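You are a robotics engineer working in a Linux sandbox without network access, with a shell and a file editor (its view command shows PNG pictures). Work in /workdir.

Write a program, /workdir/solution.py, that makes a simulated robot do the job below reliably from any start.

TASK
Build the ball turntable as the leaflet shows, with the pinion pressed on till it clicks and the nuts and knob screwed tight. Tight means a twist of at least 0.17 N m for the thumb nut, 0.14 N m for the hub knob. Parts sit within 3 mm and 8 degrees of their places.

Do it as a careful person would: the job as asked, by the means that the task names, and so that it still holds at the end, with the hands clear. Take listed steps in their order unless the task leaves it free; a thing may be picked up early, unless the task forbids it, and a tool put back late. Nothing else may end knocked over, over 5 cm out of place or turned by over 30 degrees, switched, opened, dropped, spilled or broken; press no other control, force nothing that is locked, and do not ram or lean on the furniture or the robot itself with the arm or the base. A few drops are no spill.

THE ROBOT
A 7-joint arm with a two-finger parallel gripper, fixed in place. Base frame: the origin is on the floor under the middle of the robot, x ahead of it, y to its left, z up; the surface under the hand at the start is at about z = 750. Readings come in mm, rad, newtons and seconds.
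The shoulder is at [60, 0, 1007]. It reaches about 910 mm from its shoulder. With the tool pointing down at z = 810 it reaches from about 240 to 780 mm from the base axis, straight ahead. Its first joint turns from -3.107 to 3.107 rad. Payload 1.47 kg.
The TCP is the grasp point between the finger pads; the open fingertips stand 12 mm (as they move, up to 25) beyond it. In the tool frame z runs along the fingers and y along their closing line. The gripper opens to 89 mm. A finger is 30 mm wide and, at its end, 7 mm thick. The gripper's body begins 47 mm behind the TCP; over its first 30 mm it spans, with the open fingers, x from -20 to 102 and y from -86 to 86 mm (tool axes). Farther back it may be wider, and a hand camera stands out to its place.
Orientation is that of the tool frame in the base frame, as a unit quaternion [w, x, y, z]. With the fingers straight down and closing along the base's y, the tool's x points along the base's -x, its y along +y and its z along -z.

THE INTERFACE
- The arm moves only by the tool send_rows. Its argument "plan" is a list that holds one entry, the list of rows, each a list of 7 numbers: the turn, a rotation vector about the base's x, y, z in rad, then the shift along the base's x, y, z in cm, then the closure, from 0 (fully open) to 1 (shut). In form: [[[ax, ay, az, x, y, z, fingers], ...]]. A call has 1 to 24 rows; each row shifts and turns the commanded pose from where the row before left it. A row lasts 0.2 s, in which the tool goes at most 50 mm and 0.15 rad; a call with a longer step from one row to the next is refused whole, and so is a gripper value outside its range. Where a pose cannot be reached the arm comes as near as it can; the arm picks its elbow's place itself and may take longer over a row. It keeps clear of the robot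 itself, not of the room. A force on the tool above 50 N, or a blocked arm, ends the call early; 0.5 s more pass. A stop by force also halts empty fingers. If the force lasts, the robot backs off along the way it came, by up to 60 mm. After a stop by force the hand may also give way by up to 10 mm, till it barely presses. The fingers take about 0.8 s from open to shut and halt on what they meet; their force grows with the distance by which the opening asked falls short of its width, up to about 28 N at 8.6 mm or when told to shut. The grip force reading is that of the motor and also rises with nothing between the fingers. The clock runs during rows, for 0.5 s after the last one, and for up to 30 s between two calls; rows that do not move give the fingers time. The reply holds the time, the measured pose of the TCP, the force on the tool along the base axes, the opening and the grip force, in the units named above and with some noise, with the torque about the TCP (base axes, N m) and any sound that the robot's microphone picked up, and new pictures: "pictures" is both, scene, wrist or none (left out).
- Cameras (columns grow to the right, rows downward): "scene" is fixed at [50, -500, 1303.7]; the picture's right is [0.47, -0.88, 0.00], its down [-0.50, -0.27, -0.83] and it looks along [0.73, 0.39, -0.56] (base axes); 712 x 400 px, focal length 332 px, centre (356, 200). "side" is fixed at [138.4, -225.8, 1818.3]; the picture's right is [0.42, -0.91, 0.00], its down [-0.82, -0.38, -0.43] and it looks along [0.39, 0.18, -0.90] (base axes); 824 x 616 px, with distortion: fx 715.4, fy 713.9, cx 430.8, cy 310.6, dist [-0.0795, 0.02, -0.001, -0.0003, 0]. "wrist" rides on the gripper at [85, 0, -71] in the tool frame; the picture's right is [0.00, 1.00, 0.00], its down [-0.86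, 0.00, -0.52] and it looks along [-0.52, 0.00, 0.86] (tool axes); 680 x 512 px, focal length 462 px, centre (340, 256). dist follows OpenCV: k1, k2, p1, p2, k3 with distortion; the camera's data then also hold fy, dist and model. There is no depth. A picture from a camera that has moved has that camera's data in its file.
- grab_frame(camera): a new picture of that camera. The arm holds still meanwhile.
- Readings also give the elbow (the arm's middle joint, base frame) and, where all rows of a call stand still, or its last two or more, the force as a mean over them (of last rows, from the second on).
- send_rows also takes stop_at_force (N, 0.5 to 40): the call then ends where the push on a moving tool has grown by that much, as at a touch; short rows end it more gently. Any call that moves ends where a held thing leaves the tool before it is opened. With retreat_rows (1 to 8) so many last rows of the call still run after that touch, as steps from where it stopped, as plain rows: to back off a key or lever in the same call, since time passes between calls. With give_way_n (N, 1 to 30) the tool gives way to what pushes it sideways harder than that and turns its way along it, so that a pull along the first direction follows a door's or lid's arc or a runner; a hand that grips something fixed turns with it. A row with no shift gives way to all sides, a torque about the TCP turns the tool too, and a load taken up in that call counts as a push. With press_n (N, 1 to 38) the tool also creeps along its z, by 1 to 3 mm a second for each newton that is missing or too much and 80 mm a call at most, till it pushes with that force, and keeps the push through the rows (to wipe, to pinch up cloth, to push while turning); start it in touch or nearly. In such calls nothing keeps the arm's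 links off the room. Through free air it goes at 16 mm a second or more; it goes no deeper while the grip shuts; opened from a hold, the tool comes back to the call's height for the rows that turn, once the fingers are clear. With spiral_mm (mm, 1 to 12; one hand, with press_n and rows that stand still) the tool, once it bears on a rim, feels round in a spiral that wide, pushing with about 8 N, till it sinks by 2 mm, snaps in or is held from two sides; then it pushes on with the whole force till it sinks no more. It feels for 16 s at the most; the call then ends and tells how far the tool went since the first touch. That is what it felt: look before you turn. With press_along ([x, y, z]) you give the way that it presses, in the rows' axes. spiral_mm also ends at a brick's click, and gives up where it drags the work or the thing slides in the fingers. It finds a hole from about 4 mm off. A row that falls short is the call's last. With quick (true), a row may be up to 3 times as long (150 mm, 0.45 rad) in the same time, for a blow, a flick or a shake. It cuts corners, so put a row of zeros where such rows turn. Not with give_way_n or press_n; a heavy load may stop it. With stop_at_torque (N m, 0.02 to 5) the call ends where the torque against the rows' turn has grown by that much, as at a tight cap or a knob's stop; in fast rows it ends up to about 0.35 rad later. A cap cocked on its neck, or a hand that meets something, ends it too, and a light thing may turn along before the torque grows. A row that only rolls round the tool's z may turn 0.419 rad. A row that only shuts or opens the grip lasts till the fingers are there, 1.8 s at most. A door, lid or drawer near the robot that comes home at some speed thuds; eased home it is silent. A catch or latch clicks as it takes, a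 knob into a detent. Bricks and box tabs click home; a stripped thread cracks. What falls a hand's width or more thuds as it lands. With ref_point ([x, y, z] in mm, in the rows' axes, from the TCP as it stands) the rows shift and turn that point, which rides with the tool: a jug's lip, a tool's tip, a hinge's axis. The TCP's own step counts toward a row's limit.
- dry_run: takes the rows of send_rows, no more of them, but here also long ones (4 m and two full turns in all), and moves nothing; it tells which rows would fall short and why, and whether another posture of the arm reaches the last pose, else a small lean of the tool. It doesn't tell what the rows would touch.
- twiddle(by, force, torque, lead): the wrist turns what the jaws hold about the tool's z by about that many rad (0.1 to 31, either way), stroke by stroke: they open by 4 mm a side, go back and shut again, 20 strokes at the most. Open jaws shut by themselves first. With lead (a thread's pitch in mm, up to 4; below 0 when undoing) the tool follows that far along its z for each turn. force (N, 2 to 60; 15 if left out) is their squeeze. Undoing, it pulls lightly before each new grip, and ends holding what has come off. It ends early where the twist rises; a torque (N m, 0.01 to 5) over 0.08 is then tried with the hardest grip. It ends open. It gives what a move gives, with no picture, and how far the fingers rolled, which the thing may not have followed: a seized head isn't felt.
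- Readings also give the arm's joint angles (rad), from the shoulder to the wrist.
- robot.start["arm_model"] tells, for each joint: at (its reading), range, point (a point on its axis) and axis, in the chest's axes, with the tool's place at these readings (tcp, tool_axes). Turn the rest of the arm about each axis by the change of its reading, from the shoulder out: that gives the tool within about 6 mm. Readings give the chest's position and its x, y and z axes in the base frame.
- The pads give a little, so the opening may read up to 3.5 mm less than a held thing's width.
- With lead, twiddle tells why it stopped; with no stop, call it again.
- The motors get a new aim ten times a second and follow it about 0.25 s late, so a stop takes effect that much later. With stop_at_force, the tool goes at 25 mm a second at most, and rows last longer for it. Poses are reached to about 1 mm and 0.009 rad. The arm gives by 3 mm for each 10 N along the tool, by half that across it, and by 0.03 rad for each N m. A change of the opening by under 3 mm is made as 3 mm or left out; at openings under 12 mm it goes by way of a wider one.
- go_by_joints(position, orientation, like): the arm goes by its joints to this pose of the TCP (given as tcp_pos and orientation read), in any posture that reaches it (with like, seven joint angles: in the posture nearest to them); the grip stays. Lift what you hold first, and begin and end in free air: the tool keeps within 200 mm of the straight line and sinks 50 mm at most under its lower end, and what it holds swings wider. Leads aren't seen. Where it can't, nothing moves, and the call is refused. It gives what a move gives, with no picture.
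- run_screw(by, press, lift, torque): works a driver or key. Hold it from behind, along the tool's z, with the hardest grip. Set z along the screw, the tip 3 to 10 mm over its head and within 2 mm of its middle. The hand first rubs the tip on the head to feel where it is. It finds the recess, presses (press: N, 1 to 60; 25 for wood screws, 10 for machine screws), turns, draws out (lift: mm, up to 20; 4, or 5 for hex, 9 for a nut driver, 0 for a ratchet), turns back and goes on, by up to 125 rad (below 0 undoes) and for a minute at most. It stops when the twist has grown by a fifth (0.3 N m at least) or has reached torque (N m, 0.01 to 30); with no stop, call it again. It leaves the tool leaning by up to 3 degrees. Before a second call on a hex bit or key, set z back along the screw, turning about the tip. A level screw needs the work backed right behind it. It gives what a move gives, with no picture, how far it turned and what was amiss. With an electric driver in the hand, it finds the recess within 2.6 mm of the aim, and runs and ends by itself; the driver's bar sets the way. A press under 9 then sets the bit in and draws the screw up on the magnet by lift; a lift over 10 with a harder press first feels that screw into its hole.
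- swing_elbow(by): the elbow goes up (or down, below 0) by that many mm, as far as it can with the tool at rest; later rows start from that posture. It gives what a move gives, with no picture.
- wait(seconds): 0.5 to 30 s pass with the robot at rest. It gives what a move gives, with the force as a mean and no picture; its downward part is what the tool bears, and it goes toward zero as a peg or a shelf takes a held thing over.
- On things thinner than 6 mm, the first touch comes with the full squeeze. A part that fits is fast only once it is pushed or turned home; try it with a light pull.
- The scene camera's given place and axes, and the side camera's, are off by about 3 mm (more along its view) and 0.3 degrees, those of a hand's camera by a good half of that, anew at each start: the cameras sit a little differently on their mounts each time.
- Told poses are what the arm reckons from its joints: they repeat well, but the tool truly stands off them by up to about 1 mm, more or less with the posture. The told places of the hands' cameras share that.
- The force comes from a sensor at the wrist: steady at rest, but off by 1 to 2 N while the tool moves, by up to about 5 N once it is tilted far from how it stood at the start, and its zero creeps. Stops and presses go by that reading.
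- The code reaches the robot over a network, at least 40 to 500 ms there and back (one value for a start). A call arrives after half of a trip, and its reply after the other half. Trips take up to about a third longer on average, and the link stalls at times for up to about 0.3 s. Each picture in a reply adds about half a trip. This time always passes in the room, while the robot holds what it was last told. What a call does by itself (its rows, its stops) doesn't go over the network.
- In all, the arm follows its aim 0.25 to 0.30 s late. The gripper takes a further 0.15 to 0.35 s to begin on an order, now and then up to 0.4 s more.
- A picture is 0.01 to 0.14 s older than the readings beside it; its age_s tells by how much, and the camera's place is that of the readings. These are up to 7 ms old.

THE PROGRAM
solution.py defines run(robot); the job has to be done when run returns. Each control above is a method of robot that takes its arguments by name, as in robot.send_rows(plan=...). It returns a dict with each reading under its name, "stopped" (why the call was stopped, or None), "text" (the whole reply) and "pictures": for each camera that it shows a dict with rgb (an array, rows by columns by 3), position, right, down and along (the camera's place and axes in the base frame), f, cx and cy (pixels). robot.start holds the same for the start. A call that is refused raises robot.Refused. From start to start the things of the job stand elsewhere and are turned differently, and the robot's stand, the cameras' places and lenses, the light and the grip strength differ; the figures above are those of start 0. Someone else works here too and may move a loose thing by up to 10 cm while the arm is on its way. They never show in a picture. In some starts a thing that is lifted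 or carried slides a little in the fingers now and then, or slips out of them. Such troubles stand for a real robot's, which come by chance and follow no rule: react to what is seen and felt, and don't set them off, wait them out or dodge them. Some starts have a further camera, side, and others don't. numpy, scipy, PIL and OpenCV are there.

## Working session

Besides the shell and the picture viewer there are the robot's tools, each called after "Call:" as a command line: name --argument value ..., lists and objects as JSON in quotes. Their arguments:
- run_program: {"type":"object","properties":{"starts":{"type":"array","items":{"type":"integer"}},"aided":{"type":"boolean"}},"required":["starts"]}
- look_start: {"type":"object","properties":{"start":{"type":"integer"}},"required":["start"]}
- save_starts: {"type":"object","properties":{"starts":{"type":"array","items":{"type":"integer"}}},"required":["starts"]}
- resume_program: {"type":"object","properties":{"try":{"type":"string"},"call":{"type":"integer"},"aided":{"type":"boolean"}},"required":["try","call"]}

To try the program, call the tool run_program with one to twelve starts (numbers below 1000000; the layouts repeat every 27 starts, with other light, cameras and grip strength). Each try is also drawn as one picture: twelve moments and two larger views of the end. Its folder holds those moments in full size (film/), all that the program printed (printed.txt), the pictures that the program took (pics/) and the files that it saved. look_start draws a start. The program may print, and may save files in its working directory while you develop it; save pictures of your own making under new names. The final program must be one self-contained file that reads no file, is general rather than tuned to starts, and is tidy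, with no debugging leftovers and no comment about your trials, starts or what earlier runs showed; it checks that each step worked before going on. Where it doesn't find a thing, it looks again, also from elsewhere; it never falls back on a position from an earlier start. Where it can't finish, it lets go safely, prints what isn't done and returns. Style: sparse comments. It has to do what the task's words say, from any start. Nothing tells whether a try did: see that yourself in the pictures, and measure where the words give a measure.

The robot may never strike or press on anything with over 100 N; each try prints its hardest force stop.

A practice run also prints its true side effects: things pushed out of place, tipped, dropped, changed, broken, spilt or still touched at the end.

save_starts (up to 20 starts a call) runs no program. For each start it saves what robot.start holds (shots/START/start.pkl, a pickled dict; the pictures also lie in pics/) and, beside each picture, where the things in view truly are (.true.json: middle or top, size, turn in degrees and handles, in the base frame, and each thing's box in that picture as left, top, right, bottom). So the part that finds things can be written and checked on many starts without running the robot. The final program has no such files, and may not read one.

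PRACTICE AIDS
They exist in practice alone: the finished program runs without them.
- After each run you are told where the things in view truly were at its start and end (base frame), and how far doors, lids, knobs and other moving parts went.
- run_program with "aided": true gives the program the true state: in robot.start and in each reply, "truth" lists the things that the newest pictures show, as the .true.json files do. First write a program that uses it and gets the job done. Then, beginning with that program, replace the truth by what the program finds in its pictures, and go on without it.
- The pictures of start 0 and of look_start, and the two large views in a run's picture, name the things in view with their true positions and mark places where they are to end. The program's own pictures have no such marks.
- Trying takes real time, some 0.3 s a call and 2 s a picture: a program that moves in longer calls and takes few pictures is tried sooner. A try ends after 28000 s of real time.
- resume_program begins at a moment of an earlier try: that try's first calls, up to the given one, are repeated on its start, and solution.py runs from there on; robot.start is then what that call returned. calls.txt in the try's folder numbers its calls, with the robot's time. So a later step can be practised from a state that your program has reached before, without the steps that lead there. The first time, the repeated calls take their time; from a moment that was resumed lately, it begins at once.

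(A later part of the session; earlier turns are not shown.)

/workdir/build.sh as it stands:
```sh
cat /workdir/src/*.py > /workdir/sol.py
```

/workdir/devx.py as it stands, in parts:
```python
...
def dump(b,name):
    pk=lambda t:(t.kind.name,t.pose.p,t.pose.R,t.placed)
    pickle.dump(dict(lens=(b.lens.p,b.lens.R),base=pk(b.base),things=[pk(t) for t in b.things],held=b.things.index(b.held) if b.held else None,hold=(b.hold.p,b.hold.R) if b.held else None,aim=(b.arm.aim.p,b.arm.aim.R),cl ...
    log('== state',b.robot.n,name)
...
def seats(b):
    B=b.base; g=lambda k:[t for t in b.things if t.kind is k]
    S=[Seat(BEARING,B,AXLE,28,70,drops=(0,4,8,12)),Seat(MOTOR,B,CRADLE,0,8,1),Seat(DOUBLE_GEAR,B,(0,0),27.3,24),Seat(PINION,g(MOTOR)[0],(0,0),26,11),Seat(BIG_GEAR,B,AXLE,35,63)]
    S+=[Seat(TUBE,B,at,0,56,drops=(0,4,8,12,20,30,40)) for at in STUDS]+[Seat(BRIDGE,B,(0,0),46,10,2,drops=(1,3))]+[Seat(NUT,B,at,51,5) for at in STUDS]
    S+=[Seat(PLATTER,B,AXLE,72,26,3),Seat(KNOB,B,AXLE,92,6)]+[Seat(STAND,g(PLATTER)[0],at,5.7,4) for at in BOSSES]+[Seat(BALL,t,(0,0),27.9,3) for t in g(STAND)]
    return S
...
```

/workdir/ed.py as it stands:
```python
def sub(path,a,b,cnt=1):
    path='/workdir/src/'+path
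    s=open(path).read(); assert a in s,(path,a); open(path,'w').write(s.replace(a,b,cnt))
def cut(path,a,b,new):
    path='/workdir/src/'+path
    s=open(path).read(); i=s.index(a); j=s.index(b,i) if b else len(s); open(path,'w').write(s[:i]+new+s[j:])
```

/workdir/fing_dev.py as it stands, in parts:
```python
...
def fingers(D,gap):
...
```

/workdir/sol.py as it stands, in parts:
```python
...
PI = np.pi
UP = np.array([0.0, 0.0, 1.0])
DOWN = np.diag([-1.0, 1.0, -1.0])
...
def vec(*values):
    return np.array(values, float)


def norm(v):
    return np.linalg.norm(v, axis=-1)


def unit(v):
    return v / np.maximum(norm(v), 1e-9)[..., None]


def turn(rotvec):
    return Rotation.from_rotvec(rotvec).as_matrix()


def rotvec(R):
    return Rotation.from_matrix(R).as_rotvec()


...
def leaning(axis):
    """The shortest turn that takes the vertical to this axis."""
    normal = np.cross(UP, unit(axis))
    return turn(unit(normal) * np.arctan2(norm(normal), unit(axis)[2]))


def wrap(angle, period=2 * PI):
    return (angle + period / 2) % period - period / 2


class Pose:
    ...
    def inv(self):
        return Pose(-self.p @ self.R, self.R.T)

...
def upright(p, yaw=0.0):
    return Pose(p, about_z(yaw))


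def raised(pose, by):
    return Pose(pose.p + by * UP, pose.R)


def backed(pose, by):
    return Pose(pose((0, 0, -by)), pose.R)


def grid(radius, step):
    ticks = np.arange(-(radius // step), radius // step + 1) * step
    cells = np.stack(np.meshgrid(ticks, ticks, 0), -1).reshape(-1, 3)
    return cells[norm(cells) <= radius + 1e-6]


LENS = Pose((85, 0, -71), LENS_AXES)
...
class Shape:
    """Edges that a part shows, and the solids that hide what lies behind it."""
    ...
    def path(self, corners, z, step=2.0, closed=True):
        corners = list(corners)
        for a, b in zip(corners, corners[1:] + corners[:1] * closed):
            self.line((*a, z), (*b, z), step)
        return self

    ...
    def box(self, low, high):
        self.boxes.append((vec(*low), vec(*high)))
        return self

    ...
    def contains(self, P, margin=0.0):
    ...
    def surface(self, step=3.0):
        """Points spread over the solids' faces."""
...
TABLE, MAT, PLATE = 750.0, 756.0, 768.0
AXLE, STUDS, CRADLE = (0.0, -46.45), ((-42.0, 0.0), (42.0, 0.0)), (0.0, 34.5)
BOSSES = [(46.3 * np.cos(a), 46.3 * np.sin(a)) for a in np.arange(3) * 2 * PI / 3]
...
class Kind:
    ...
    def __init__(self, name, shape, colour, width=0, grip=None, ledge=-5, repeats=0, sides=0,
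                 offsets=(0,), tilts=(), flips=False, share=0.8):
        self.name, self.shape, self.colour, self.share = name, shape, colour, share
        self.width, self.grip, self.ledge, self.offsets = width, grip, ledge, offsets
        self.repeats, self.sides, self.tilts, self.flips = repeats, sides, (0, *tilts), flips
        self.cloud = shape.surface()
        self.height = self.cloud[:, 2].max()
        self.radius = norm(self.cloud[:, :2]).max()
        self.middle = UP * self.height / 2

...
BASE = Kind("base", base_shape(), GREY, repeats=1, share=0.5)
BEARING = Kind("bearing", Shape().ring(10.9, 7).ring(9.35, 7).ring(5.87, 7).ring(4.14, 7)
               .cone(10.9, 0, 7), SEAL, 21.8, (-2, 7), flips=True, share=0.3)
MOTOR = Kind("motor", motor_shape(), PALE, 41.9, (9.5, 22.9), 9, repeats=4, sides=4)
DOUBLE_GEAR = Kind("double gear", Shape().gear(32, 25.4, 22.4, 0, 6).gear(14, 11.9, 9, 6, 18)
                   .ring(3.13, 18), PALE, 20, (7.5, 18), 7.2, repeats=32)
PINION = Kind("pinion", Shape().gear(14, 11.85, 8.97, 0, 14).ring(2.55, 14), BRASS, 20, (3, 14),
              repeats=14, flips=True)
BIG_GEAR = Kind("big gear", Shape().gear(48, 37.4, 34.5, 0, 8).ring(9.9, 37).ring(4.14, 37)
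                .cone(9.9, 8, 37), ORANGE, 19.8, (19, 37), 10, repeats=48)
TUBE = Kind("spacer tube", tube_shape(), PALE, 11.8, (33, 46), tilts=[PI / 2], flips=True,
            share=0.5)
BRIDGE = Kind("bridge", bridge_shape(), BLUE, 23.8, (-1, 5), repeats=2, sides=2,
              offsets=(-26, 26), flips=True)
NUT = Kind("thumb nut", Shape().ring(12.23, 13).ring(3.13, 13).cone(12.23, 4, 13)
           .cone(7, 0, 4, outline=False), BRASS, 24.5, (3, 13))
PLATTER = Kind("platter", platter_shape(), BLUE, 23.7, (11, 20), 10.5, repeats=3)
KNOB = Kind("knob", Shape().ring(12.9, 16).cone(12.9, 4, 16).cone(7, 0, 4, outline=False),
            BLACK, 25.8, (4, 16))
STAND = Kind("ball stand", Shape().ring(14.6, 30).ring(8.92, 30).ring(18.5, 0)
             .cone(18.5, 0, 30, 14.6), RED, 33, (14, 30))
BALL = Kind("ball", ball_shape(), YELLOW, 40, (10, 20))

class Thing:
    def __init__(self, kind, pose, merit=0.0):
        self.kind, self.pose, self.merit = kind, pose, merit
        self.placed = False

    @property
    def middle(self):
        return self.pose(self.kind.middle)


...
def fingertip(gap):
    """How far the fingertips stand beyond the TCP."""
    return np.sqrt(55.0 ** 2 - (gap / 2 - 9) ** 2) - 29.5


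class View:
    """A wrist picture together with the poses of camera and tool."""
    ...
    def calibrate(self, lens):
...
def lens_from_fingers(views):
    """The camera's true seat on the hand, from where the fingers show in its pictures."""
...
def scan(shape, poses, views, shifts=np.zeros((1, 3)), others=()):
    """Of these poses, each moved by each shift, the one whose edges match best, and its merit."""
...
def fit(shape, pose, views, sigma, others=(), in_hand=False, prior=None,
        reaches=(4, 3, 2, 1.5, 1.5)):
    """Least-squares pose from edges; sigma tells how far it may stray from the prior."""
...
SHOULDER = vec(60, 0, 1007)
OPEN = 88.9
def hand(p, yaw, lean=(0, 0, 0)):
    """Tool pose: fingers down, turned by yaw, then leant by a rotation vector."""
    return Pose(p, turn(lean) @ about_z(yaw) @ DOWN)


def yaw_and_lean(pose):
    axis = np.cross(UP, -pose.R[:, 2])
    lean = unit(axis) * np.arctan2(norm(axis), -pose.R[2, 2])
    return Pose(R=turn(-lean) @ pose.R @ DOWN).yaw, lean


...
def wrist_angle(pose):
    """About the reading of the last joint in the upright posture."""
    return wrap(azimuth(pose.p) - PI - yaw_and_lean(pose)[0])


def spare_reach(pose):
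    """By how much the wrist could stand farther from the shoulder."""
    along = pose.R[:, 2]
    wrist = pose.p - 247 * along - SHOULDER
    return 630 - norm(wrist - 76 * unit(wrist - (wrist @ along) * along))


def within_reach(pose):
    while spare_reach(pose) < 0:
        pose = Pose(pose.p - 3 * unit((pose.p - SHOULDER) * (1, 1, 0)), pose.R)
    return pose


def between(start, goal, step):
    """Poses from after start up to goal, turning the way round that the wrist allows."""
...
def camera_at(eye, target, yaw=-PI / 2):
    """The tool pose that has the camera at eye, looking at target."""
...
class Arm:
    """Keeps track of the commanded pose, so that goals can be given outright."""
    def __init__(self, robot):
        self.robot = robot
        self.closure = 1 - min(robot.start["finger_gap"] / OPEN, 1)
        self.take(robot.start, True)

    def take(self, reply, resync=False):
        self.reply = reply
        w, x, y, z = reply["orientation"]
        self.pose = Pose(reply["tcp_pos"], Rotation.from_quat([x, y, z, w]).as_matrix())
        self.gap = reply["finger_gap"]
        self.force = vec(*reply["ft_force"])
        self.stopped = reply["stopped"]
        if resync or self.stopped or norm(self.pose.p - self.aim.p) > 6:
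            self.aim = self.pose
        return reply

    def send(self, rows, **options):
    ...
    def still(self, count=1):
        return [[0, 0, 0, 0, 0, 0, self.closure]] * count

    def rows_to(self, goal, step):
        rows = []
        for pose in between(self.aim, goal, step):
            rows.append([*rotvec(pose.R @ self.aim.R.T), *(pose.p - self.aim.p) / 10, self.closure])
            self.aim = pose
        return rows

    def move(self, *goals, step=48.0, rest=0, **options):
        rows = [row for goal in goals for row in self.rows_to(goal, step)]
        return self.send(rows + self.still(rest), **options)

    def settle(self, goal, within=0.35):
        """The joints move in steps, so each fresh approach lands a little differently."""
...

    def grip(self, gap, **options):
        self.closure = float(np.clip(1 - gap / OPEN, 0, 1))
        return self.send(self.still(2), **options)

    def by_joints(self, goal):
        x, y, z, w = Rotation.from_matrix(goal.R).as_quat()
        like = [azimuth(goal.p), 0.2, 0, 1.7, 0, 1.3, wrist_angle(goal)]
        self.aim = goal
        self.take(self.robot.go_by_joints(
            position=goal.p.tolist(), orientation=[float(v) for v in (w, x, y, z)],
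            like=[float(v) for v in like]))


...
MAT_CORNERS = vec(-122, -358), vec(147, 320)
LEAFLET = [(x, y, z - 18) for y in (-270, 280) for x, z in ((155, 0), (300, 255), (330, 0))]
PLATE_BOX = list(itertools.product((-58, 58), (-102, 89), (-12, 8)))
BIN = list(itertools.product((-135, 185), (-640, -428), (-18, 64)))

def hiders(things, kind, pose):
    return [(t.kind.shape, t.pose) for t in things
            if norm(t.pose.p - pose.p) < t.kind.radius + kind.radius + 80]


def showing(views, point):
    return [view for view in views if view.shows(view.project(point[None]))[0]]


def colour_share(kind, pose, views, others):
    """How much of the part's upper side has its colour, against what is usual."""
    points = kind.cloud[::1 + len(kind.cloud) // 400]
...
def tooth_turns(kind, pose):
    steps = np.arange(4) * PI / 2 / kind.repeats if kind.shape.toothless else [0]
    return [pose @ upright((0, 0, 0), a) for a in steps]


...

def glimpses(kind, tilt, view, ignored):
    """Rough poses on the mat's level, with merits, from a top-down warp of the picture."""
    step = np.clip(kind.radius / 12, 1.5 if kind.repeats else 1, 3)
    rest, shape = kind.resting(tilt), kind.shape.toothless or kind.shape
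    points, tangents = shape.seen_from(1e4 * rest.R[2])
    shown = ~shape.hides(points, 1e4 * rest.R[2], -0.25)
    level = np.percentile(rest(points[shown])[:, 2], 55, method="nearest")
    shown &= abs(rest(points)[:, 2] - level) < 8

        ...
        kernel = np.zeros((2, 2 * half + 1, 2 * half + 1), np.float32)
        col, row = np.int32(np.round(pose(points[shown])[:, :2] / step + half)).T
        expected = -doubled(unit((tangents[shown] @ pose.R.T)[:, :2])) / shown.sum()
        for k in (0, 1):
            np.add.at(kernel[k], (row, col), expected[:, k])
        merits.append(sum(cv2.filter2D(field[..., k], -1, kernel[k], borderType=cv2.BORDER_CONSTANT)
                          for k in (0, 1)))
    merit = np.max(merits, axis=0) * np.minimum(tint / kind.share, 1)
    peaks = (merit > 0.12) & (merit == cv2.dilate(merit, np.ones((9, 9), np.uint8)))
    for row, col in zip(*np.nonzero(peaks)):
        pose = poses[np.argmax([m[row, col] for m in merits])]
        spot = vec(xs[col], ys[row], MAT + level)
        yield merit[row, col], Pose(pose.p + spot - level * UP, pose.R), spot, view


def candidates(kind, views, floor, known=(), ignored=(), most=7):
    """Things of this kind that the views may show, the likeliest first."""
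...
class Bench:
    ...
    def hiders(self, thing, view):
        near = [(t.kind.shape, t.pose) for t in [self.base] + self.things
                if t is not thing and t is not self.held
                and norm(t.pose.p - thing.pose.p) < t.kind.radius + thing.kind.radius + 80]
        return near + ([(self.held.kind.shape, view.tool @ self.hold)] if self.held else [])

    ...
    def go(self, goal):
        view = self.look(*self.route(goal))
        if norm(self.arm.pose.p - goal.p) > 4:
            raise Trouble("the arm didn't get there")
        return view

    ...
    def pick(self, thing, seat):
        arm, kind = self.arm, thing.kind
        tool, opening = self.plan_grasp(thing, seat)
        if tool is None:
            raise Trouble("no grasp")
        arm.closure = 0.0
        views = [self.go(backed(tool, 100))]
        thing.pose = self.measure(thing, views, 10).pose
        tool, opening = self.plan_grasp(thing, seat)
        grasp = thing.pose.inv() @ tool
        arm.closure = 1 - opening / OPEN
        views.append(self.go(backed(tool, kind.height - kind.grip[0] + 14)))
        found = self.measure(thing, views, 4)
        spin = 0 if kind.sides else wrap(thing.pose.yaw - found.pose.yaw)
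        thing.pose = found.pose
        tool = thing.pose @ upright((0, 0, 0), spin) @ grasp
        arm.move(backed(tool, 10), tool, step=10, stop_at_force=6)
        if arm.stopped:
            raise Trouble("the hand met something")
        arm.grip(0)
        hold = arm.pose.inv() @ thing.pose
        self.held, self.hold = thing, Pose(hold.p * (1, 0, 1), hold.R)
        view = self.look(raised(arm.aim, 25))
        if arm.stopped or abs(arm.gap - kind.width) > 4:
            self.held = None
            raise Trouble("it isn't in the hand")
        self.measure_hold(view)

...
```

```bash
cd /workdir && python3 - <<'E'
import sys; sys.path.insert(0,'/workdir')
from ed import *
sub('f_arm.py','''        self.closure = 1 - min(robot.start["finger_gap"] / OPEN, 1)
''','''        self.open_to(robot.start["finger_gap"])
        self.heard = ""
''')
sub('f_arm.py','''        self.force = vec(*reply["ft_force"])
        self.stopped = reply["stopped"]
''','''        self.stopped = reply["stopped"] or ""
        self.heard += str(reply.get("heard") or "")
''')
cut('f_arm.py','    def grip(','    def by_joints','''    def lower(self, z, step, force):
        """Straight down to this height of the tool; tells whether a touch came first."""
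        self.move(raised(self.aim, z - self.aim.p[2]), step=step, stop_at_force=force)
        return bool(self.stopped)

    def press(self, force, rows, **options):
        self.send(self.still(rows), press_n=force, press_along=[0, 0, -1], **options)

    def open_to(self, gap):
        """Sets the opening for the rows to come."""
        self.closure = float(np.clip(1 - gap / OPEN, 0, 1))

    def grip(self, gap):
        self.open_to(gap)
        self.send(self.still(2))

    def twiddle(self, **options):
        self.take(self.robot.twiddle(**options), True)
        self.open_to(self.gap)

    def unwind(self):
        """Rolls the hand away from the end of its last joint."""
        wrist = self.reply["joint angles"][6]
        count = int(max(abs(wrist) - 1.9, 0) / 0.14)
        if count:
            self.send([[0, 0, 0.14 * np.sign(wrist), 0, 0, 0, self.closure]] * count)
            self.aim = Pose(self.aim.p, self.pose.R)

''')
sub('c_parts.py','''offsets=(0,), tilts=(), flips=False, share=0.8):''','''offsets=(0,), tilts=(), flips=False, share=0.8, shut=0):''')
sub('c_parts.py','''        self.repeats, self.sides,''','''        self.shut = shut
        self.repeats, self.sides,''')
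sub('c_parts.py','''YELLOW, 40, (10, 20))''','''YELLOW, 40, (10, 20), shut=34.5)
CONNECTOR = Shape().path([(-8, 21.5), (-8, 27.6), (8, 27.6), (8, 21.5)], 10.6, 0.7, closed=False)''')
sub('c_parts.py','''        self.placed = False
''','''        self.placed = False
        self.shunned = []
''')
sub('g_find.py','''def hiders(things, kind, pose):
    return [(t.kind.shape, t.pose) for t in things
            if norm(t.pose.p - pose.p) < t.kind.radius + kind.radius + 80]
''','''def hiders(things, kind, pose):
    return [(t.kind.shape, t.pose) for t in things
            if norm((t.pose.p - pose.p)[:2]) < t.kind.radius + kind.radius + 60]


def overlap(a, b):
    small, large = sorted((a, b), key=lambda thing: thing.kind.radius)
    points = small.pose(small.kind.cloud[::5])
    return max(large.kind.shape.contains(large.pose.inv()(points + dz * UP), 1).mean()
               for dz in (-20, -10, 0, 10)) > 0.12
''')
sub('g_find.py','''    peaks = (merit > 0.12)''','''    merit *= np.hypot(*np.meshgrid(xs - SHOULDER[0], ys)) < 840
    peaks = (merit > 0.12)''')
sub('g_find.py','''def glimpses(''','''def facing(motor, views):
    """The motor's pose turned so that its connector is where the pictures show one."""
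    poses = [motor @ upright((0, 0, 0), k * PI / 2) for k in range(4)]
    body = Shape().box((-21, -21, 0), (21, 21, 23))
    merits = [sum(scan(CONNECTOR, [pose], [view], grid(0.5, 0.5), [(body, motor)])[1]
                  for view in views) for pose in poses]
    return poses[np.argmax(merits)], np.diff(np.sort(merits))[-1]


def glimpses(''')
E
cat > src/h_plan.py <<'E'


# ------------------------------------------------------------------- planning

KEEP_OUT = np.vstack([
    [(155 + 0.57 * z, y, z - 18) for z in range(0, 260, 10) for y in range(-270, 280, 10)],
    Shape().box(np.min(BIN, axis=0), np.max(BIN, axis=0)).surface(7)])
FLIP = turn((PI, 0, 0))


def hand_boxes(gap):
    """The half of the hand with y > 0, as boxes in the tool frame."""
    y, tip = gap / 2, fingertip(gap)
    return [((-16, y, tip - 20), (16, y + 7, tip)), ((-16, y, tip - 42), (16, y + 14, tip - 17)),
            ((-19, y + 4, -80), (19, y + 34, tip - 42)), ((-22, 0, -80), (102, 50, -47)),
            ((-50, 0, -300), (110, 60, -77))]


def clearance(tool, boxes, cloud):
    P = tool.inv()(cloud)
    P[:, 1] = abs(P[:, 1])
    P = P[(abs(P[:, 0] - 20) < 130) & (P[:, 1] < 130)]
    gaps = [norm(np.maximum(np.maximum(low - P, P - high), 0)).min(initial=30)
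            for low, high in boxes]
    return min(gaps)


def hand_corners(gap):
    """The points of the hand that come nearest to the table; the body's have a margin."""
    tips = [(x, side * (gap / 2 + y), fingertip(gap) - back) for side in (-1, 1) for y in (0, 14)
            for x, back in ((-15, 3), (-12, 0), (12, 0), (15, 3))]
    return np.array(tips + [(x, side * high[1], high[2] + 4) for low, high in hand_boxes(gap)[2:]
                            for x in (low[0] - 4, high[0] + 4) for side in (-1, 1)])


def spins(count):
    return [upright((0, 0, 0), a) for a in np.arange(count) * 2 * PI / count]


def right_way_up(kind, pose):
    """The poses that look the same as this one and are fit to start from."""
    flipped = pose @ Pose(2 * kind.middle, FLIP)
    return [p for p in (pose, flipped) if p.tilt < 1.9] if kind.flips else [pose]


def grasps(kind, lying):
    """Tool poses in the part's frame, each with a cost."""
    tip = fingertip(kind.width)
    leans = (0.5, 0.65, 0.8, 0.95, 1.1) if lying else (0, 0.2, 0.4, 0.6)
    for lean, shift, offset, height in itertools.product(
            sorted({*leans, *np.negative(leans)}), (0, -7, 7), kind.offsets,
            np.arange(kind.grip[0], kind.grip[1] - 3.4, 2.4)):
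        R = DOWN @ turn((0, lean, 0))
        tool = Pose(vec(offset, 0, height) - R @ (shift, 0, tip), R)
        if tool([(-15, 0, tip), (15, 0, tip)])[:, 2].min() >= kind.ledge:
            yield tool, 40 * abs(lean) + 0.4 * abs(shift) + 0.8 * (height - kind.grip[0])


def posture_cost(tool):
    """Infinite where the arm can't go; else least with the fingers down and room to spare."""
    lean, spare = np.arccos(np.clip(-tool.R[2, 2], -1, 1)), spare_reach(raised(tool, 30))
    wrist = wrist_angle(tool)
    if (lean > 1.25 or spare < 0 or abs(wrist) > PI - 0.25 - 0.6 * lean
            or norm(tool((0, 0, -247))[:2]) < 265):
        return np.inf
    outward = tool.R[:2, 2] @ unit((tool.p - SHOULDER)[:2])
    return 10 * lean + 20 * max(-outward, 0) + 0.2 * max(15 - spare, 0) + max(abs(wrist) - 1.8, 0)


def room_cost(room):
    return np.inf if room < 1.5 else 30 / room - 1


def angle_between(a, b):
    return np.arccos(np.clip((np.sum(a.R * b.R) - 1) / 2, -1, 1))


class Trouble(Exception):
    """A step went wrong and has to be tried afresh."""


class Seat:
    """Where a part belongs on another; it enters from so high and may drop the last bit."""

    def __init__(self, kind, on=None, at=(0, 0), z=0, entry=0, turns=24, drops=(0,), pitch=0):
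        self.kind, self.on, self.at, self.entry = kind, on, vec(*at, z), entry
        self.turns, self.drops, self.pitch = turns, drops, pitch
        self.thing = None

    def target(self):
        under = self.on.thing.pose
        return upright(under.p, under.yaw) @ Pose(self.at)


def leaflet():
    """The seats, in the order of the leaflet's steps."""
    base = Seat(BASE)
    motor = Seat(MOTOR, base, CRADLE, 0, 8, turns=1)
    platter = Seat(PLATTER, base, AXLE, 72, 26, turns=3)
    stands = [Seat(STAND, platter, at, 5.7, 4) for at in BOSSES]
    return [base, Seat(BEARING, base, AXLE, 28, 70, drops=(0, 4, 8, 12)), motor,
            Seat(DOUBLE_GEAR, base, (0, 0), 27.3, 24), Seat(PINION, motor, (0, 0), 25, 12),
            Seat(BIG_GEAR, base, AXLE, 35, 63),
            *[Seat(TUBE, base, at, 0, 56, drops=(0, 4, 8, 12, 20, 30, 40)) for at in STUDS],
            Seat(BRIDGE, base, (0, 0), 46, 10, turns=2, drops=(1, 3)),
            *[Seat(NUT, base, at, 51, 6, pitch=1.0) for at in STUDS], platter,
            Seat(KNOB, platter, (0, 0), 20, 7, pitch=1.25), *stands,
            *[Seat(BALL, stand, (0, 0), 27.9, 3) for stand in stands]]


class Bench:
    """What is known of the things on the table, and where that leaves room for the hand."""

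    def __init__(self):
        self.seats = leaflet()
        self.things = []
        self.held = self.hold = None

    @property
    def base(self):
        return self.seats[0].thing

    def others(self, thing=None):
        return [t for t in self.things if t is not thing and t is not self.held]

    def loose(self, kind):
        return [t for t in self.things if t.kind is kind and not t.placed]

    def wanted(self, kind):
        return sum(seat.kind is kind and not seat.thing for seat in self.seats)

    def cloud(self, near, radius=220, without=None):
        parts = [t.pose(t.kind.cloud) for t in self.others(without)]
        cloud = np.vstack(parts + [self.base.pose(KEEP_OUT)])
        return cloud[norm(cloud[:, :2] - near[:2]) < radius]

    def floor(self, points):
        xy = self.base.pose.inv()(points)[..., :2]
        on = [np.all((xy > low) & (xy < high), axis=-1)
              for low, high in ((PLATE_BOX[0][:2], PLATE_BOX[-1][:2]), MAT_CORNERS)]
        return np.select(on, [PLATE, MAT], TABLE)

    def grounded(self, tool, corners):
        points = tool(corners)
        return (points[:, 2] - self.floor(points)).min() < 1.2

    def route(self, start, goal, gaps):
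        """Up, across and down, no higher than the things on the way call for."""
        boxes = [box for gap in gaps for box in hand_boxes(gap)]
        if self.held:
            P = self.hold(self.held.kind.cloud)
            boxes.append(((P[:, 0].min(), 0, P[:, 2].min()),
                          (P[:, 0].max(), abs(P[:, 1]).max(), P[:, 2].max())))
        cloud = self.cloud((start.p + goal.p) / 2, norm(goal.p - start.p) / 2 + 220)[::2]
        lowest = max(start.p[2], goal.p[2])
        for z in np.arange(lowest, max(lowest + 1, 1100), 15):
            ends = [within_reach(raised(pose, z - pose.p[2])) for pose in (start, goal)]
            if all(clearance(pose, boxes, cloud) > 14 for pose in between(*ends, 20)):
                break
        return [*ends, goal]

    def overlook(self, point, near, distance=170):
        """A tool pose, turned much like near, that has the camera about over the point."""
        cloud, best = self.cloud(point)[::2], (np.inf, None)
        for spin, pitch, extra in itertools.product(spins(12), (0.5, 0.25, 0), (0, 50, 100)):
            R = spin.R @ DOWN @ turn((0, pitch, 0))
            tool = Pose(point - R @ LENS((0, -0.1 * distance, distance + extra)), R)
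            cost = posture_cost(tool) - 40 * pitch + 0.06 * extra + 2 * angle_between(tool, near)
            if cost < best[0] and clearance(tool, hand_boxes(OPEN), cloud) > 15:
                best = (cost, tool)
        if not best[1]:
            raise Trouble("it is out of reach")
        return best[1]

    def placing(self, seat, hold, cloud):
        """The cheapest way to bring a part so held to its seat: cost, its turn there, drop."""
        kind, target, best = seat.kind, seat.target(), (np.inf, None, 0)
        boxes = hand_boxes(kind.width) + hand_boxes(kind.width + 7)[:3]
        corners = hand_corners(kind.width)
        for drop, spin in itertools.product(seat.drops, spins(seat.turns)):
            tool = raised(target @ spin, drop) @ hold.inv()
            cost = posture_cost(tool) + drop + 0.7 * abs(wrap(yaw_and_lean(tool)[0] + 2))
            if (cost < best[0] and spare_reach(raised(tool, seat.entry + 10 - drop)) > 0
                    and not self.grounded(tool, corners)):
                cost += room_cost(clearance(tool, boxes, cloud))
                best = min(best, (cost, spin, drop), key=lambda option: option[0])
        return best

    def plan_grasp(self, thing, seat, near):
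        """How to take the thing so that it can go to the seat: its pose, the tool's, the opening."""
        kind, options = thing.kind, []
        cloud, around = (self.cloud(p, without=thing) for p in (thing.pose.p, seat.target().p))
        for pose in right_way_up(kind, thing.pose):
            lying = pose.tilt > 0.7
            level = np.arctan2(pose.R[2, 1], pose.R[2, 0]) if lying else 0
            for index, (grasp, cost) in enumerate(grasps(kind, lying)):
                if seat.pitch and grasp.R[2, 2] > -0.999:
                    continue
                for spin in spins(2 if lying else kind.sides or 24):
                    tool = pose @ upright((0, 0, 0), level) @ spin @ grasp
                    extra = posture_cost(tool) + 1.5 * angle_between(tool, near) + sum(
                        15 * max(0, 1 - angle_between(tool, other)) for other in thing.shunned)
                    options.append((cost + extra, index, pose, tool))
        best, placings, corners = (np.inf,), {}, hand_corners(kind.width)
        for cost, index, pose, tool in sorted(options, key=lambda option: option[0]):
            if cost >= best[0]:
                break
            if self.grounded(tool, corners):
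                continue
            room, opening = min(
                (room_cost(clearance(tool, hand_boxes(gap) + hand_boxes(kind.width)[:2], cloud))
                 + extra, gap) for gap, extra in ((kind.width + 18, 0), (kind.width + 9, 3)))
            if cost + room < best[0]:
                key = index if seat.turns == 24 else id(tool)
                if key not in placings:
                    placings[key] = self.placing(seat, tool.inv() @ pose, around)[0]
                if cost + room + placings[key] < best[0]:
                    best = (cost + room + placings[key], pose, tool, opening)
        return best[1:]

    def spare_seat(self, kind, near):
        """A free place on the bare table to set a part down."""
        spots = [self.base.pose((x, y, 0)) for x in (-185, -225) for y in range(-200, 300, 40)]
        spot = max(spots, key=lambda p: norm((self.cloud(p, 400) - p)[:, :2]).min(initial=200).clip(
            0, kind.radius + 70) - 0.02 * norm(p - near))
        table = Seat(None)
        table.thing = Thing(None, Pose((*spot[:2], TABLE)))
        return Seat(kind, table, entry=5, drops=(0, 2, 5))
E
cat > src/i_hand.py <<'E'


# -------------------------------------------------------------------- the job

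class Fitter(Bench):
    def __init__(self, robot):
        super().__init__()
        self.arm = Arm(robot)
        self.lens = LENS
        self.held_gap = 0.0
        self.mistaken = []

    # Looking

    def look(self, *goals):
        return View(self.arm.move(*goals, rest=2, pictures="wrist"), self.lens)

    def go(self, goal, gap=None):
        """Goes there over whatever is in the way and takes a picture."""
        arm, step = self.arm, 22 if self.held else 48
        up, *rest = self.route(arm.aim, goal, [arm.gap] + [gap] * (gap is not None))
        rows = arm.rows_to(up, step)
        if gap is not None:
            arm.open_to(gap)
        rows += [row for pose in rest for row in arm.rows_to(pose, step)]
        arm.send(rows + arm.still(2), pictures="wrist")
        self.check_grip()
        if arm.stopped or norm(arm.pose.p - goal.p) > 4 or angle_between(arm.pose, goal) > 0.05:
            raise Trouble("the arm didn't get there")
        return View(arm.reply, self.lens)

    def survey(self):
        arm, ys = self.arm, (420, 210, 0, -210, -400)
        poses = [camera_at(vec(520, 0.65 * y + 60, 1180), (550, y, TABLE)) for y in ys]
        if self.base:
            return [self.go(pose, OPEN) for pose in poses[::1 if arm.aim.p[1] > 0 else -1]]
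        arm.grip(OPEN)
        arm.by_joints(poses[0])
        views = [self.look(pose) for pose in poses]
        self.lens = lens_from_fingers(views)
        for view in views:
            view.calibrate(self.lens)
        return views

    def find_base(self):
        views = self.survey()
        for base in candidates(BASE, views, lambda p: PLATE, most=4)[:3]:
            view = self.look(hand(base.pose.p + 200 * UP, -PI / 2),
                             hand(base.pose.p + (0, 20, 140), -PI / 2))
            pose, _ = scan(BASE.shape, [base.pose], [view], grid(5, 0.7))
            found = fit(BASE.shape, pose, [view], (3, 3, 2, 0.003, 0.003, 0.02))
            if found.support > 0.6:
                base.pose, base.placed = found.pose, True
                self.things, self.seats[0].thing = [base], base
                return self.list_parts(views)
        raise Trouble("the base isn't to be seen")

    def list_parts(self, views, on_base=False):
        """Takes the likeliest things in the views for the parts that are still to go on."""
        placed = [t for t in self.things if t.placed]
        ignored = [self.base.pose(hull) for hull in [LEAFLET, BIN] + [PLATE_BOX] * (not on_base)]
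        found = [t for t in self.things if not t.placed]
        for thing in found:
            thing.merit = min(thing.merit, 0.35)
        for kind in {seat.kind: 0 for seat in self.seats if not seat.thing}:
            for thing in candidates(kind, views, self.floor, placed, ignored):
                thing.merit *= 0.5 ** sum(k is kind and norm(p - thing.middle) < 12
                                          for k, p in self.mistaken)
                found.append(thing)
        self.things = placed
        for thing in sorted(found, key=lambda t: -t.merit):
            if (thing.merit > 0.13 and len(self.loose(thing.kind)) < self.wanted(thing.kind)
                    and not any(overlap(thing, other) for other in self.things[1:])):
                self.things.append(thing)

    def search(self, kind, thorough):
        """Looks for the loose parts again; if need be from nearer and from other sides."""
        self.list_parts(self.survey())
        if thorough or not self.loose(kind):
            views = []
            for k, (y, x) in enumerate(itertools.product((-330, -170, -10, 150, 310), (-170, 80))):
                try:
                    point = self.base.pose((x, y, 0))
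                    views.append(self.go(self.overlook(point, hand(point, k * 2.0), 290), OPEN))
                except Trouble:
                    continue
            self.list_parts(views, on_base=True)

    def hiding(self, thing, view):
        held = [(self.held.kind.shape, view.tool @ self.hold)] if self.held else []
        return hiders(self.others(thing), thing.kind, thing.pose) + held

    def measure(self, thing, views, radius):
        """Brings a loose thing's pose up to date; it must be about where it was seen last."""
        kind, others = thing.kind, self.hiding(thing, views[-1])
        pose, _ = scan(kind.shape, tooth_turns(kind, thing.pose), views[-1:], grid(radius, 0.7),
                       others)
        found = refine(kind, pose, views, others)
        if found.merit < 0.22:
            self.things.remove(thing)
            self.mistaken.append((kind, thing.middle))
            raise Trouble("it isn't where it was seen")
        thing.pose, thing.merit = found.pose, found.merit
        if kind is MOTOR:
            thing.pose, _ = facing(thing.pose, views)
        return found

    def follow(self, thing, view):
        """Fits a thing that hardly moves to a new picture, which has its own small errors."""
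        found = fit(thing.kind.shape, thing.pose, [view], (0.8, 0.8, 0.4, 0.002, 0.002,
                    0.002 if thing is self.base else 0.02), self.hiding(thing, view))
        if found.count > 40 and found.support > 0.4:
            thing.pose = found.pose
        return found

    def measure_hold(self, view):
        """Where the part is in the hand; it may have slid between the fingers."""
        shape, tool = self.held.kind.shape, view.tool
        down = unit(-UP + tool.R[:, 1] * tool.R[2, 1])
        slid, _ = scan(shape, [tool @ self.hold], [view], np.arange(-6, 14, 0.4)[:, None] * down)
        prior = tool.inv() @ slid if norm(tool(self.hold.p) - slid.p) > 1.5 else self.hold
        found = fit(shape, prior, [view], (1, 0.3, 0.6, 0.005, 0.02, 0.05), in_hand=True)
        if found.support > 0.35:
            self.hold = found.pose
        return found

    # Handling

    def check_grip(self):
        if self.held and ("left the tool" in self.arm.stopped or self.arm.gap < self.held_gap - 1.5):
            self.things.remove(self.held)
            self.held = None
            raise Trouble("it slipped out of the fingers")

    def pick(self, thing, seat):
        arm, kind = self.arm, thing.kind
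        views = [self.go(self.overlook(thing.middle, arm.aim), OPEN)]
        for radius in (12, 4, 4, 4):
            self.measure(thing, views[:1] + views[1:][-1:], radius)
            plan = self.plan_grasp(thing, seat, arm.aim)
            if not plan:
                raise Trouble("there is no way to take it")
            thing.pose, tool, opening = plan
            depth = fingertip(opening) - tool.inv()(thing.pose(kind.cloud))[:, 2].min()
            ready = backed(tool, depth + 12)
            if norm(ready.p - arm.aim.p) < 10 and angle_between(ready, arm.aim) < 0.2:
                break
            views.append(self.go(ready, opening))
        thing.shunned.append(tool)
        arm.open_to(opening)
        arm.move(ready, backed(tool, 10), tool, step=10, stop_at_force=6)
        if arm.stopped:
            arm.move(ready, step=10)
            raise Trouble("the hand met something")
        arm.grip(kind.shut)
        if not max(kind.shut + 1, kind.width - 4) < arm.gap < kind.width + 4:
            arm.grip(opening)
            arm.move(ready, step=10)
            raise Trouble("the fingers missed it")
        planned, reached = tool.inv() @ thing.pose, arm.pose.inv() @ thing.pose
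        self.held, self.held_gap = thing, arm.gap
        self.hold = Pose((reached.p[0], planned.p[1], reached.p[2]), planned.R)
        view = self.look(raised(arm.aim, 12), raised(arm.aim, 25))
        self.check_grip()
        self.measure_hold(view)

    def line_up(self, seat):
        """Brings the part just over its seat; gives the tool's pose at the seat and the drop."""
        _, spin, drop = self.placing(seat, self.hold, self.cloud(seat.target().p))
        if not spin:
            raise Trouble("there is no room for the hand")
        view = self.go(raised(seat.target() @ spin, seat.entry + 10) @ self.hold.inv())
        self.measure_hold(view)
        if seat.on.kind:
            self.follow(seat.on.thing, view)
        tool = seat.target() @ spin @ self.hold.inv()
        self.arm.settle(raised(tool, seat.entry + 2.5))
        self.check_grip()
        return tool, drop

    def height_over(self, seat):
        view = self.look()
        self.check_grip()
        self.measure_hold(view)
        return (view.tool(self.hold.p) - seat.target().p)[2]

    def let_go(self):
        thing, self.held = self.held, None
        thing.pose = self.arm.pose @ self.hold
        self.arm.grip(thing.kind.width + 9)

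    def back_off(self):
        self.arm.move(backed(self.arm.aim, 12), step=4)
        return self.look(within_reach(backed(self.arm.aim, 28)))

    def slide_on(self, seat):
        arm = self.arm
        for _ in range(3):
            tool, drop = self.line_up(seat)
            z = tool.p[2] + drop
            if (arm.lower(max(tool.p[2] + seat.entry - 7, z - 1), 2.5, 4) and arm.pose.p[2] > z + 1.5
                    and self.height_over(seat) > drop + 1.5):
                arm.press(8, 6, spiral_mm=3)
            self.check_grip()
            if arm.pose.p[2] > z + 1:
                arm.lower(z - (drop == 0), 5, 7)
            if self.height_over(seat) < max(drop + 1.5, seat.entry - 8):
                return self.let_go()
            arm.move(raised(arm.aim, tool.p[2] + seat.entry + 6 - arm.aim.p[2]), step=5)
        raise Trouble("it doesn't go on")

    def lay_on(self, seat):
        tool, drop = self.line_up(seat)
        self.arm.lower(tool.p[2] + drop - 1, 1.5, 3)
        self.check_grip()
        self.let_go()

    def screw_on(self, seat):
        arm, thing = self.arm, self.held
        tool, _ = self.line_up(seat)
        if not arm.lower(tool.p[2] - 1, 1, 4) or self.height_over(seat) > seat.entry + 2.5:
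            raise Trouble("it doesn't meet its thread")
        self.held, thing.pose = None, arm.pose @ self.hold
        for angle in (6, 31, 31, 31):
            arm.twiddle(by=angle, lead=seat.pitch, force=20, torque=0.25)
            if "torque asked for" in arm.stopped:
                return
            found = self.at_seat(thing, seat, [self.look()])
            if found.merit < 0.22 or norm((found.pose.p - seat.target().p)[:2]) > 3:
                break
        self.back_off()
        arm.unwind()
        self.things.remove(thing)
        raise Trouble("it doesn't get tight")

    def press_home(self, thing):
        """Pushes on the part's top with shut fingers till it clicks."""
        arm, over = self.arm, thing.pose.p + UP * (thing.kind.height + fingertip(0) + 6)
        cloud = self.cloud(over, without=thing)
        tool = min((hand(over, yaw) for yaw in np.arange(12) * PI / 6), key=lambda tool: (
            posture_cost(tool) + room_cost(clearance(raised(tool, -8), hand_boxes(0), cloud))))
        for force in (22, 30, 38):
            if "snap" in arm.heard:
                return True
            self.go(raised(tool, 10), 0)
            arm.settle(tool, 0.8)
            if arm.lower(over[2] - 11, 1, 4):
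                arm.press(force, 12)
            arm.move(raised(tool, 10), step=5)
        return "snap" in arm.heard

    def put_down(self):
        thing = self.held
        self.lay_on(self.arm and self.spare_seat(thing.kind, self.arm.aim.p))
        self.back_off()

    # Checking

    def at_seat(self, thing, seat, views):
        """The thing as the views show it at its seat, or hung up above it."""
        kind, target = thing.kind, seat.target()
        others = hiders(self.others(thing), kind, target)
        poses = tooth_turns(kind, upright(target.p, thing.pose.yaw))
        if kind.repeats in (2, 3, 4):
            poses = [upright(target.p, thing.pose.yaw + a) for a in np.arange(-4, 5) * 0.03]
        shifts = np.vstack([grid(1, 1) + z * UP for z in np.arange(-1, seat.entry + 6)])
        pose, _ = scan(kind.shape, poses, views, shifts, others)
        return refine(kind, pose, views, others)

    def confirm(self, thing, seat, views):
        found, target = self.at_seat(thing, seat, views), seat.target()
        if found.merit < 0.2:
            self.things.remove(thing)
            raise Trouble("it isn't on its seat")
        thing.pose, miss = found.pose, found.pose.p - target.p
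        if thing.kind is MOTOR:
            thing.pose, _ = facing(thing.pose, views)
        turned = wrap(thing.pose.yaw - target.yaw, 2 * PI / seat.turns) if seat.turns < 24 else 0
        tilt = thing.pose.tilt * (thing.kind is not BALL)
        if norm(miss[:2]) > 2.5 or abs(miss[2]) > 2.4 or tilt > 0.09 or abs(turned) > 0.09:
            raise Trouble("it doesn't sit right")

    def fit_part(self, seat):
        arm, kind = self.arm, seat.kind
        thing = min(self.loose(kind), key=lambda t: len(t.shunned) - t.merit)
        self.pick(thing, seat)
        arm.heard = ""
        (self.screw_on if seat.pitch else self.lay_on if kind is BALL else self.slide_on)(seat)
        views = [self.back_off()]
        arm.unwind()
        views.append(self.go(self.overlook(seat.target()(kind.middle), arm.aim), OPEN))
        self.confirm(thing, seat, views)
        if kind is PINION and not self.press_home(thing):
            raise Trouble("it doesn't click")
        thing.placed, seat.thing = True, thing

    def complete(self, seat):
        searches = 0
        for _ in range(10):
            try:
                if seat.kind is BASE:
                    return self.find_base()
                if len(self.loose(seat.kind)) < self.wanted(seat.kind):
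                    self.search(seat.kind, thorough=searches > 1)
                    searches += 1
                if not self.loose(seat.kind):
                    raise Trouble("it is nowhere to be seen")
                return self.fit_part(seat)
            except Trouble as trouble:
                why = trouble
                print(f"{seat.kind.name}: {why}")
                self.free_hand()
        raise Trouble(f"{seat.kind.name}: {why}")

    def free_hand(self):
        if self.held:
            try:
                self.put_down()
            except Trouble:
                if self.held:
                    self.arm.lower(TABLE, 5, 4)
                    self.let_go()
                    self.back_off()


def run(robot):
    fitter = Fitter(robot)
    try:
        for seat in fitter.seats:
            fitter.complete(seat)
        print("The turntable is built.")
    except (Trouble, robot.Refused) as why:
        fitter.free_hand()
        left = ", ".join(seat.kind.name for seat in fitter.seats if not seat.thing)
        print(f"Stopped at {why}. Not done: {left}.")
    fitter.arm.move(within_reach(raised(fitter.arm.aim, max(1030 - fitter.arm.aim.p[2], 0))))
E
sed -i 's/self.lay_on(self.arm and self.spare_seat(thing.kind, self.arm.aim.p))/self.lay_on(self.spare_seat(self.held.kind, self.arm.aim.p))/' src/i_hand.py
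python3 - <<'E'
import sys; sys.path.insert(0,'/workdir')
from ed import *
sub('i_hand.py','''    def put_down(self):
        thing = self.held
''','''    def put_down(self):
''')
E
cat > devtail.py <<'E'


# ======== DEV TAIL ========
import sys,pickle,time,traceback
np.set_printoptions(suppress=True,linewidth=200,precision=1)
def log(*a): open('log.txt','a').write(' '.join(str(x) for x in a)+'\n')
def P(po): return f'{po.p} t{np.degrees(rotvec(leaning(po.R[:,2]*np.sign(po.R[2,2]+1e-9))))[:2]} y{np.degrees(po.yaw if po.R[2,2]>0 else Pose(R=po.R@DOWN).yaw):.1f}'+(' INV' if po.R[2,2]<-.1 else '')
class Rec:
    def __init__(s,robot): s.r=robot; s.start=robot.start; s.Refused=robot.Refused; s.n=0; s.log=[]
    def __getattr__(s,name):
        f=getattr(s.r,name)
        def g(**k):
            s.n+=1; rep=f(**k); s.last=rep
            o=' '.join(f'{a[:7]}={b}' for a,b in k.items() if a not in('plan','position','orientation','like','press_along','pictures'))
            ex=' '.join(f'{a}={rep[a]}' for a in ('heard','fingers rolled','the tool went since the first touch') if a in rep)
            st=str(rep['stopped'] or '').replace('the force on the tool changed by as much as was asked','force').split('; the commanded')[0].replace('stopped in ','')
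            log(f"  #{s.n}",name.replace('send_rows',''),len(k['plan'][0]) if 'plan' in k else '',o,'pic' if 'pictures' in k else '',f"t={rep['time']:.0f}",np.array(rep['tcp_pos']),'F',np.array(rep['ft_force']),'gap',rep['finger_gap'],'STOP '+st[:170] if st else '',ex)
            if rep.get('pictures') and 'wrist' in rep['pictures']:
                d={a:b for a,b in rep.items() if a!='pictures'}
                w=dict(rep['pictures']['wrist']); w['png']=cv2.imencode('.png',w.pop('rgb')[:,:,::-1])[1]
                d['pictures']={'wrist':w}; d['n']=s.n; s.log.append(d)
            return rep
        return g
CALLS=[]
def pk(t): return (t.kind.name,t.pose.p,t.pose.R,t.placed,t.merit)
def state(b,what): CALLS.append(dict(n=b.arm.robot.n,what=what,lens=(b.lens.p,b.lens.R),things=[pk(t) for t in b.things],held=b.things.index(b.held) if b.held else None,hold=(b.hold.p,b.hold.R) if b.held else None))
def wrapm(name,after=None,before=None):
    f=getattr(Fitter,name)
    def g(s,*a,**k):
        if before: before(s,*a,**k)
        t0=time.process_time()
        try: r=f(s,*a,**k)
        except Trouble as e:
            if not getattr(e,'seen',0): e.seen=1; log('TROUBLE in',name,e); state(s,'trouble '+name)
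            raise
        if after: after(s,r,*a,**k)
        state(s,name); return r
    setattr(Fitter,name,g)
_refine=refine; LAST=[None]
def refine(*a):
    LAST[0]=_refine(*a); return LAST[0]
_facing=facing
def facing(m,v):
    r=_facing(m,v); log(f'    facing {np.degrees(r[0].yaw):.0f} margin {r[1]:.2f}'); return r
wrapm('measure',lambda s,r,t,*a:log('    meas',t.kind.name,P(t.pose),f'm {r.merit:.2f}'))
wrapm('follow',lambda s,r,t,*a:log('    follow',t.kind.name,P(r.pose),f'sup {r.support:.2f} n {r.count}'))
wrapm('measure_hold',lambda s,r,v:log('    hold',r.pose.p,f'sup {r.support:.2f} n {r.count}','world',P(v.tool@r.pose)))
wrapm('at_seat',lambda s,r,t,seat,v:log('    at_seat',t.kind.name,r.pose.p-seat.target().p,P(r.pose),f'm {r.merit:.2f}'))
wrapm('list_parts',lambda s,r,*a,**k:log('LIST','; '.join(f"{t.kind.name[-6:]} {t.middle.round().astype(int)} t{np.degrees(t.pose.tilt):.0f} m{t.merit:.2f}" for t in s.things if not t.placed)))
wrapm('line_up',lambda s,r,seat:log('    lined up, miss',(s.arm.pose.p-r[0].p),'drop',r[1],'tool',P(r[0])))
wrapm('height_over',lambda s,r,seat:log(f'    height {r:.1f}'))
wrapm('plan_grasp',lambda s,r,*a:log('    plan',P(r[1]),r[2]) if r else log('    NO PLAN'))
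wrapm('complete',lambda s,r,seat:log('DONE',seat.kind.name,f't={s.arm.reply["time"]:.0f} cpu={time.process_time():.0f}'),lambda s,seat:log('==',seat.kind.name))
for nm in ('pick','go','slide_on','screw_on','lay_on','confirm','fit_part','check_grip'): wrapm(nm)
_run=run
def run(robot):
    robot=Rec(robot)
    try: _run(robot)
    except Exception: log(traceback.format_exc()); print('CRASH',traceback.format_exc()[-600:])
    pickle.dump(robot.log,open('log.pkl','wb')); pickle.dump(CALLS,open('states.pkl','wb'))
E
cat > mk.sh <<'E'
cd /workdir; sh build.sh; if [ "$1" = pure ]; then cp sol.py solution.py; else cat sol.py devtail.py $1 > solution.py; fi; python3 -c "import solution"; wc -l sol.py
E
sh mk.sh; python3 -m pyflakes sol.py 2>/dev/null | head
```

```text
1411 sol.py
```

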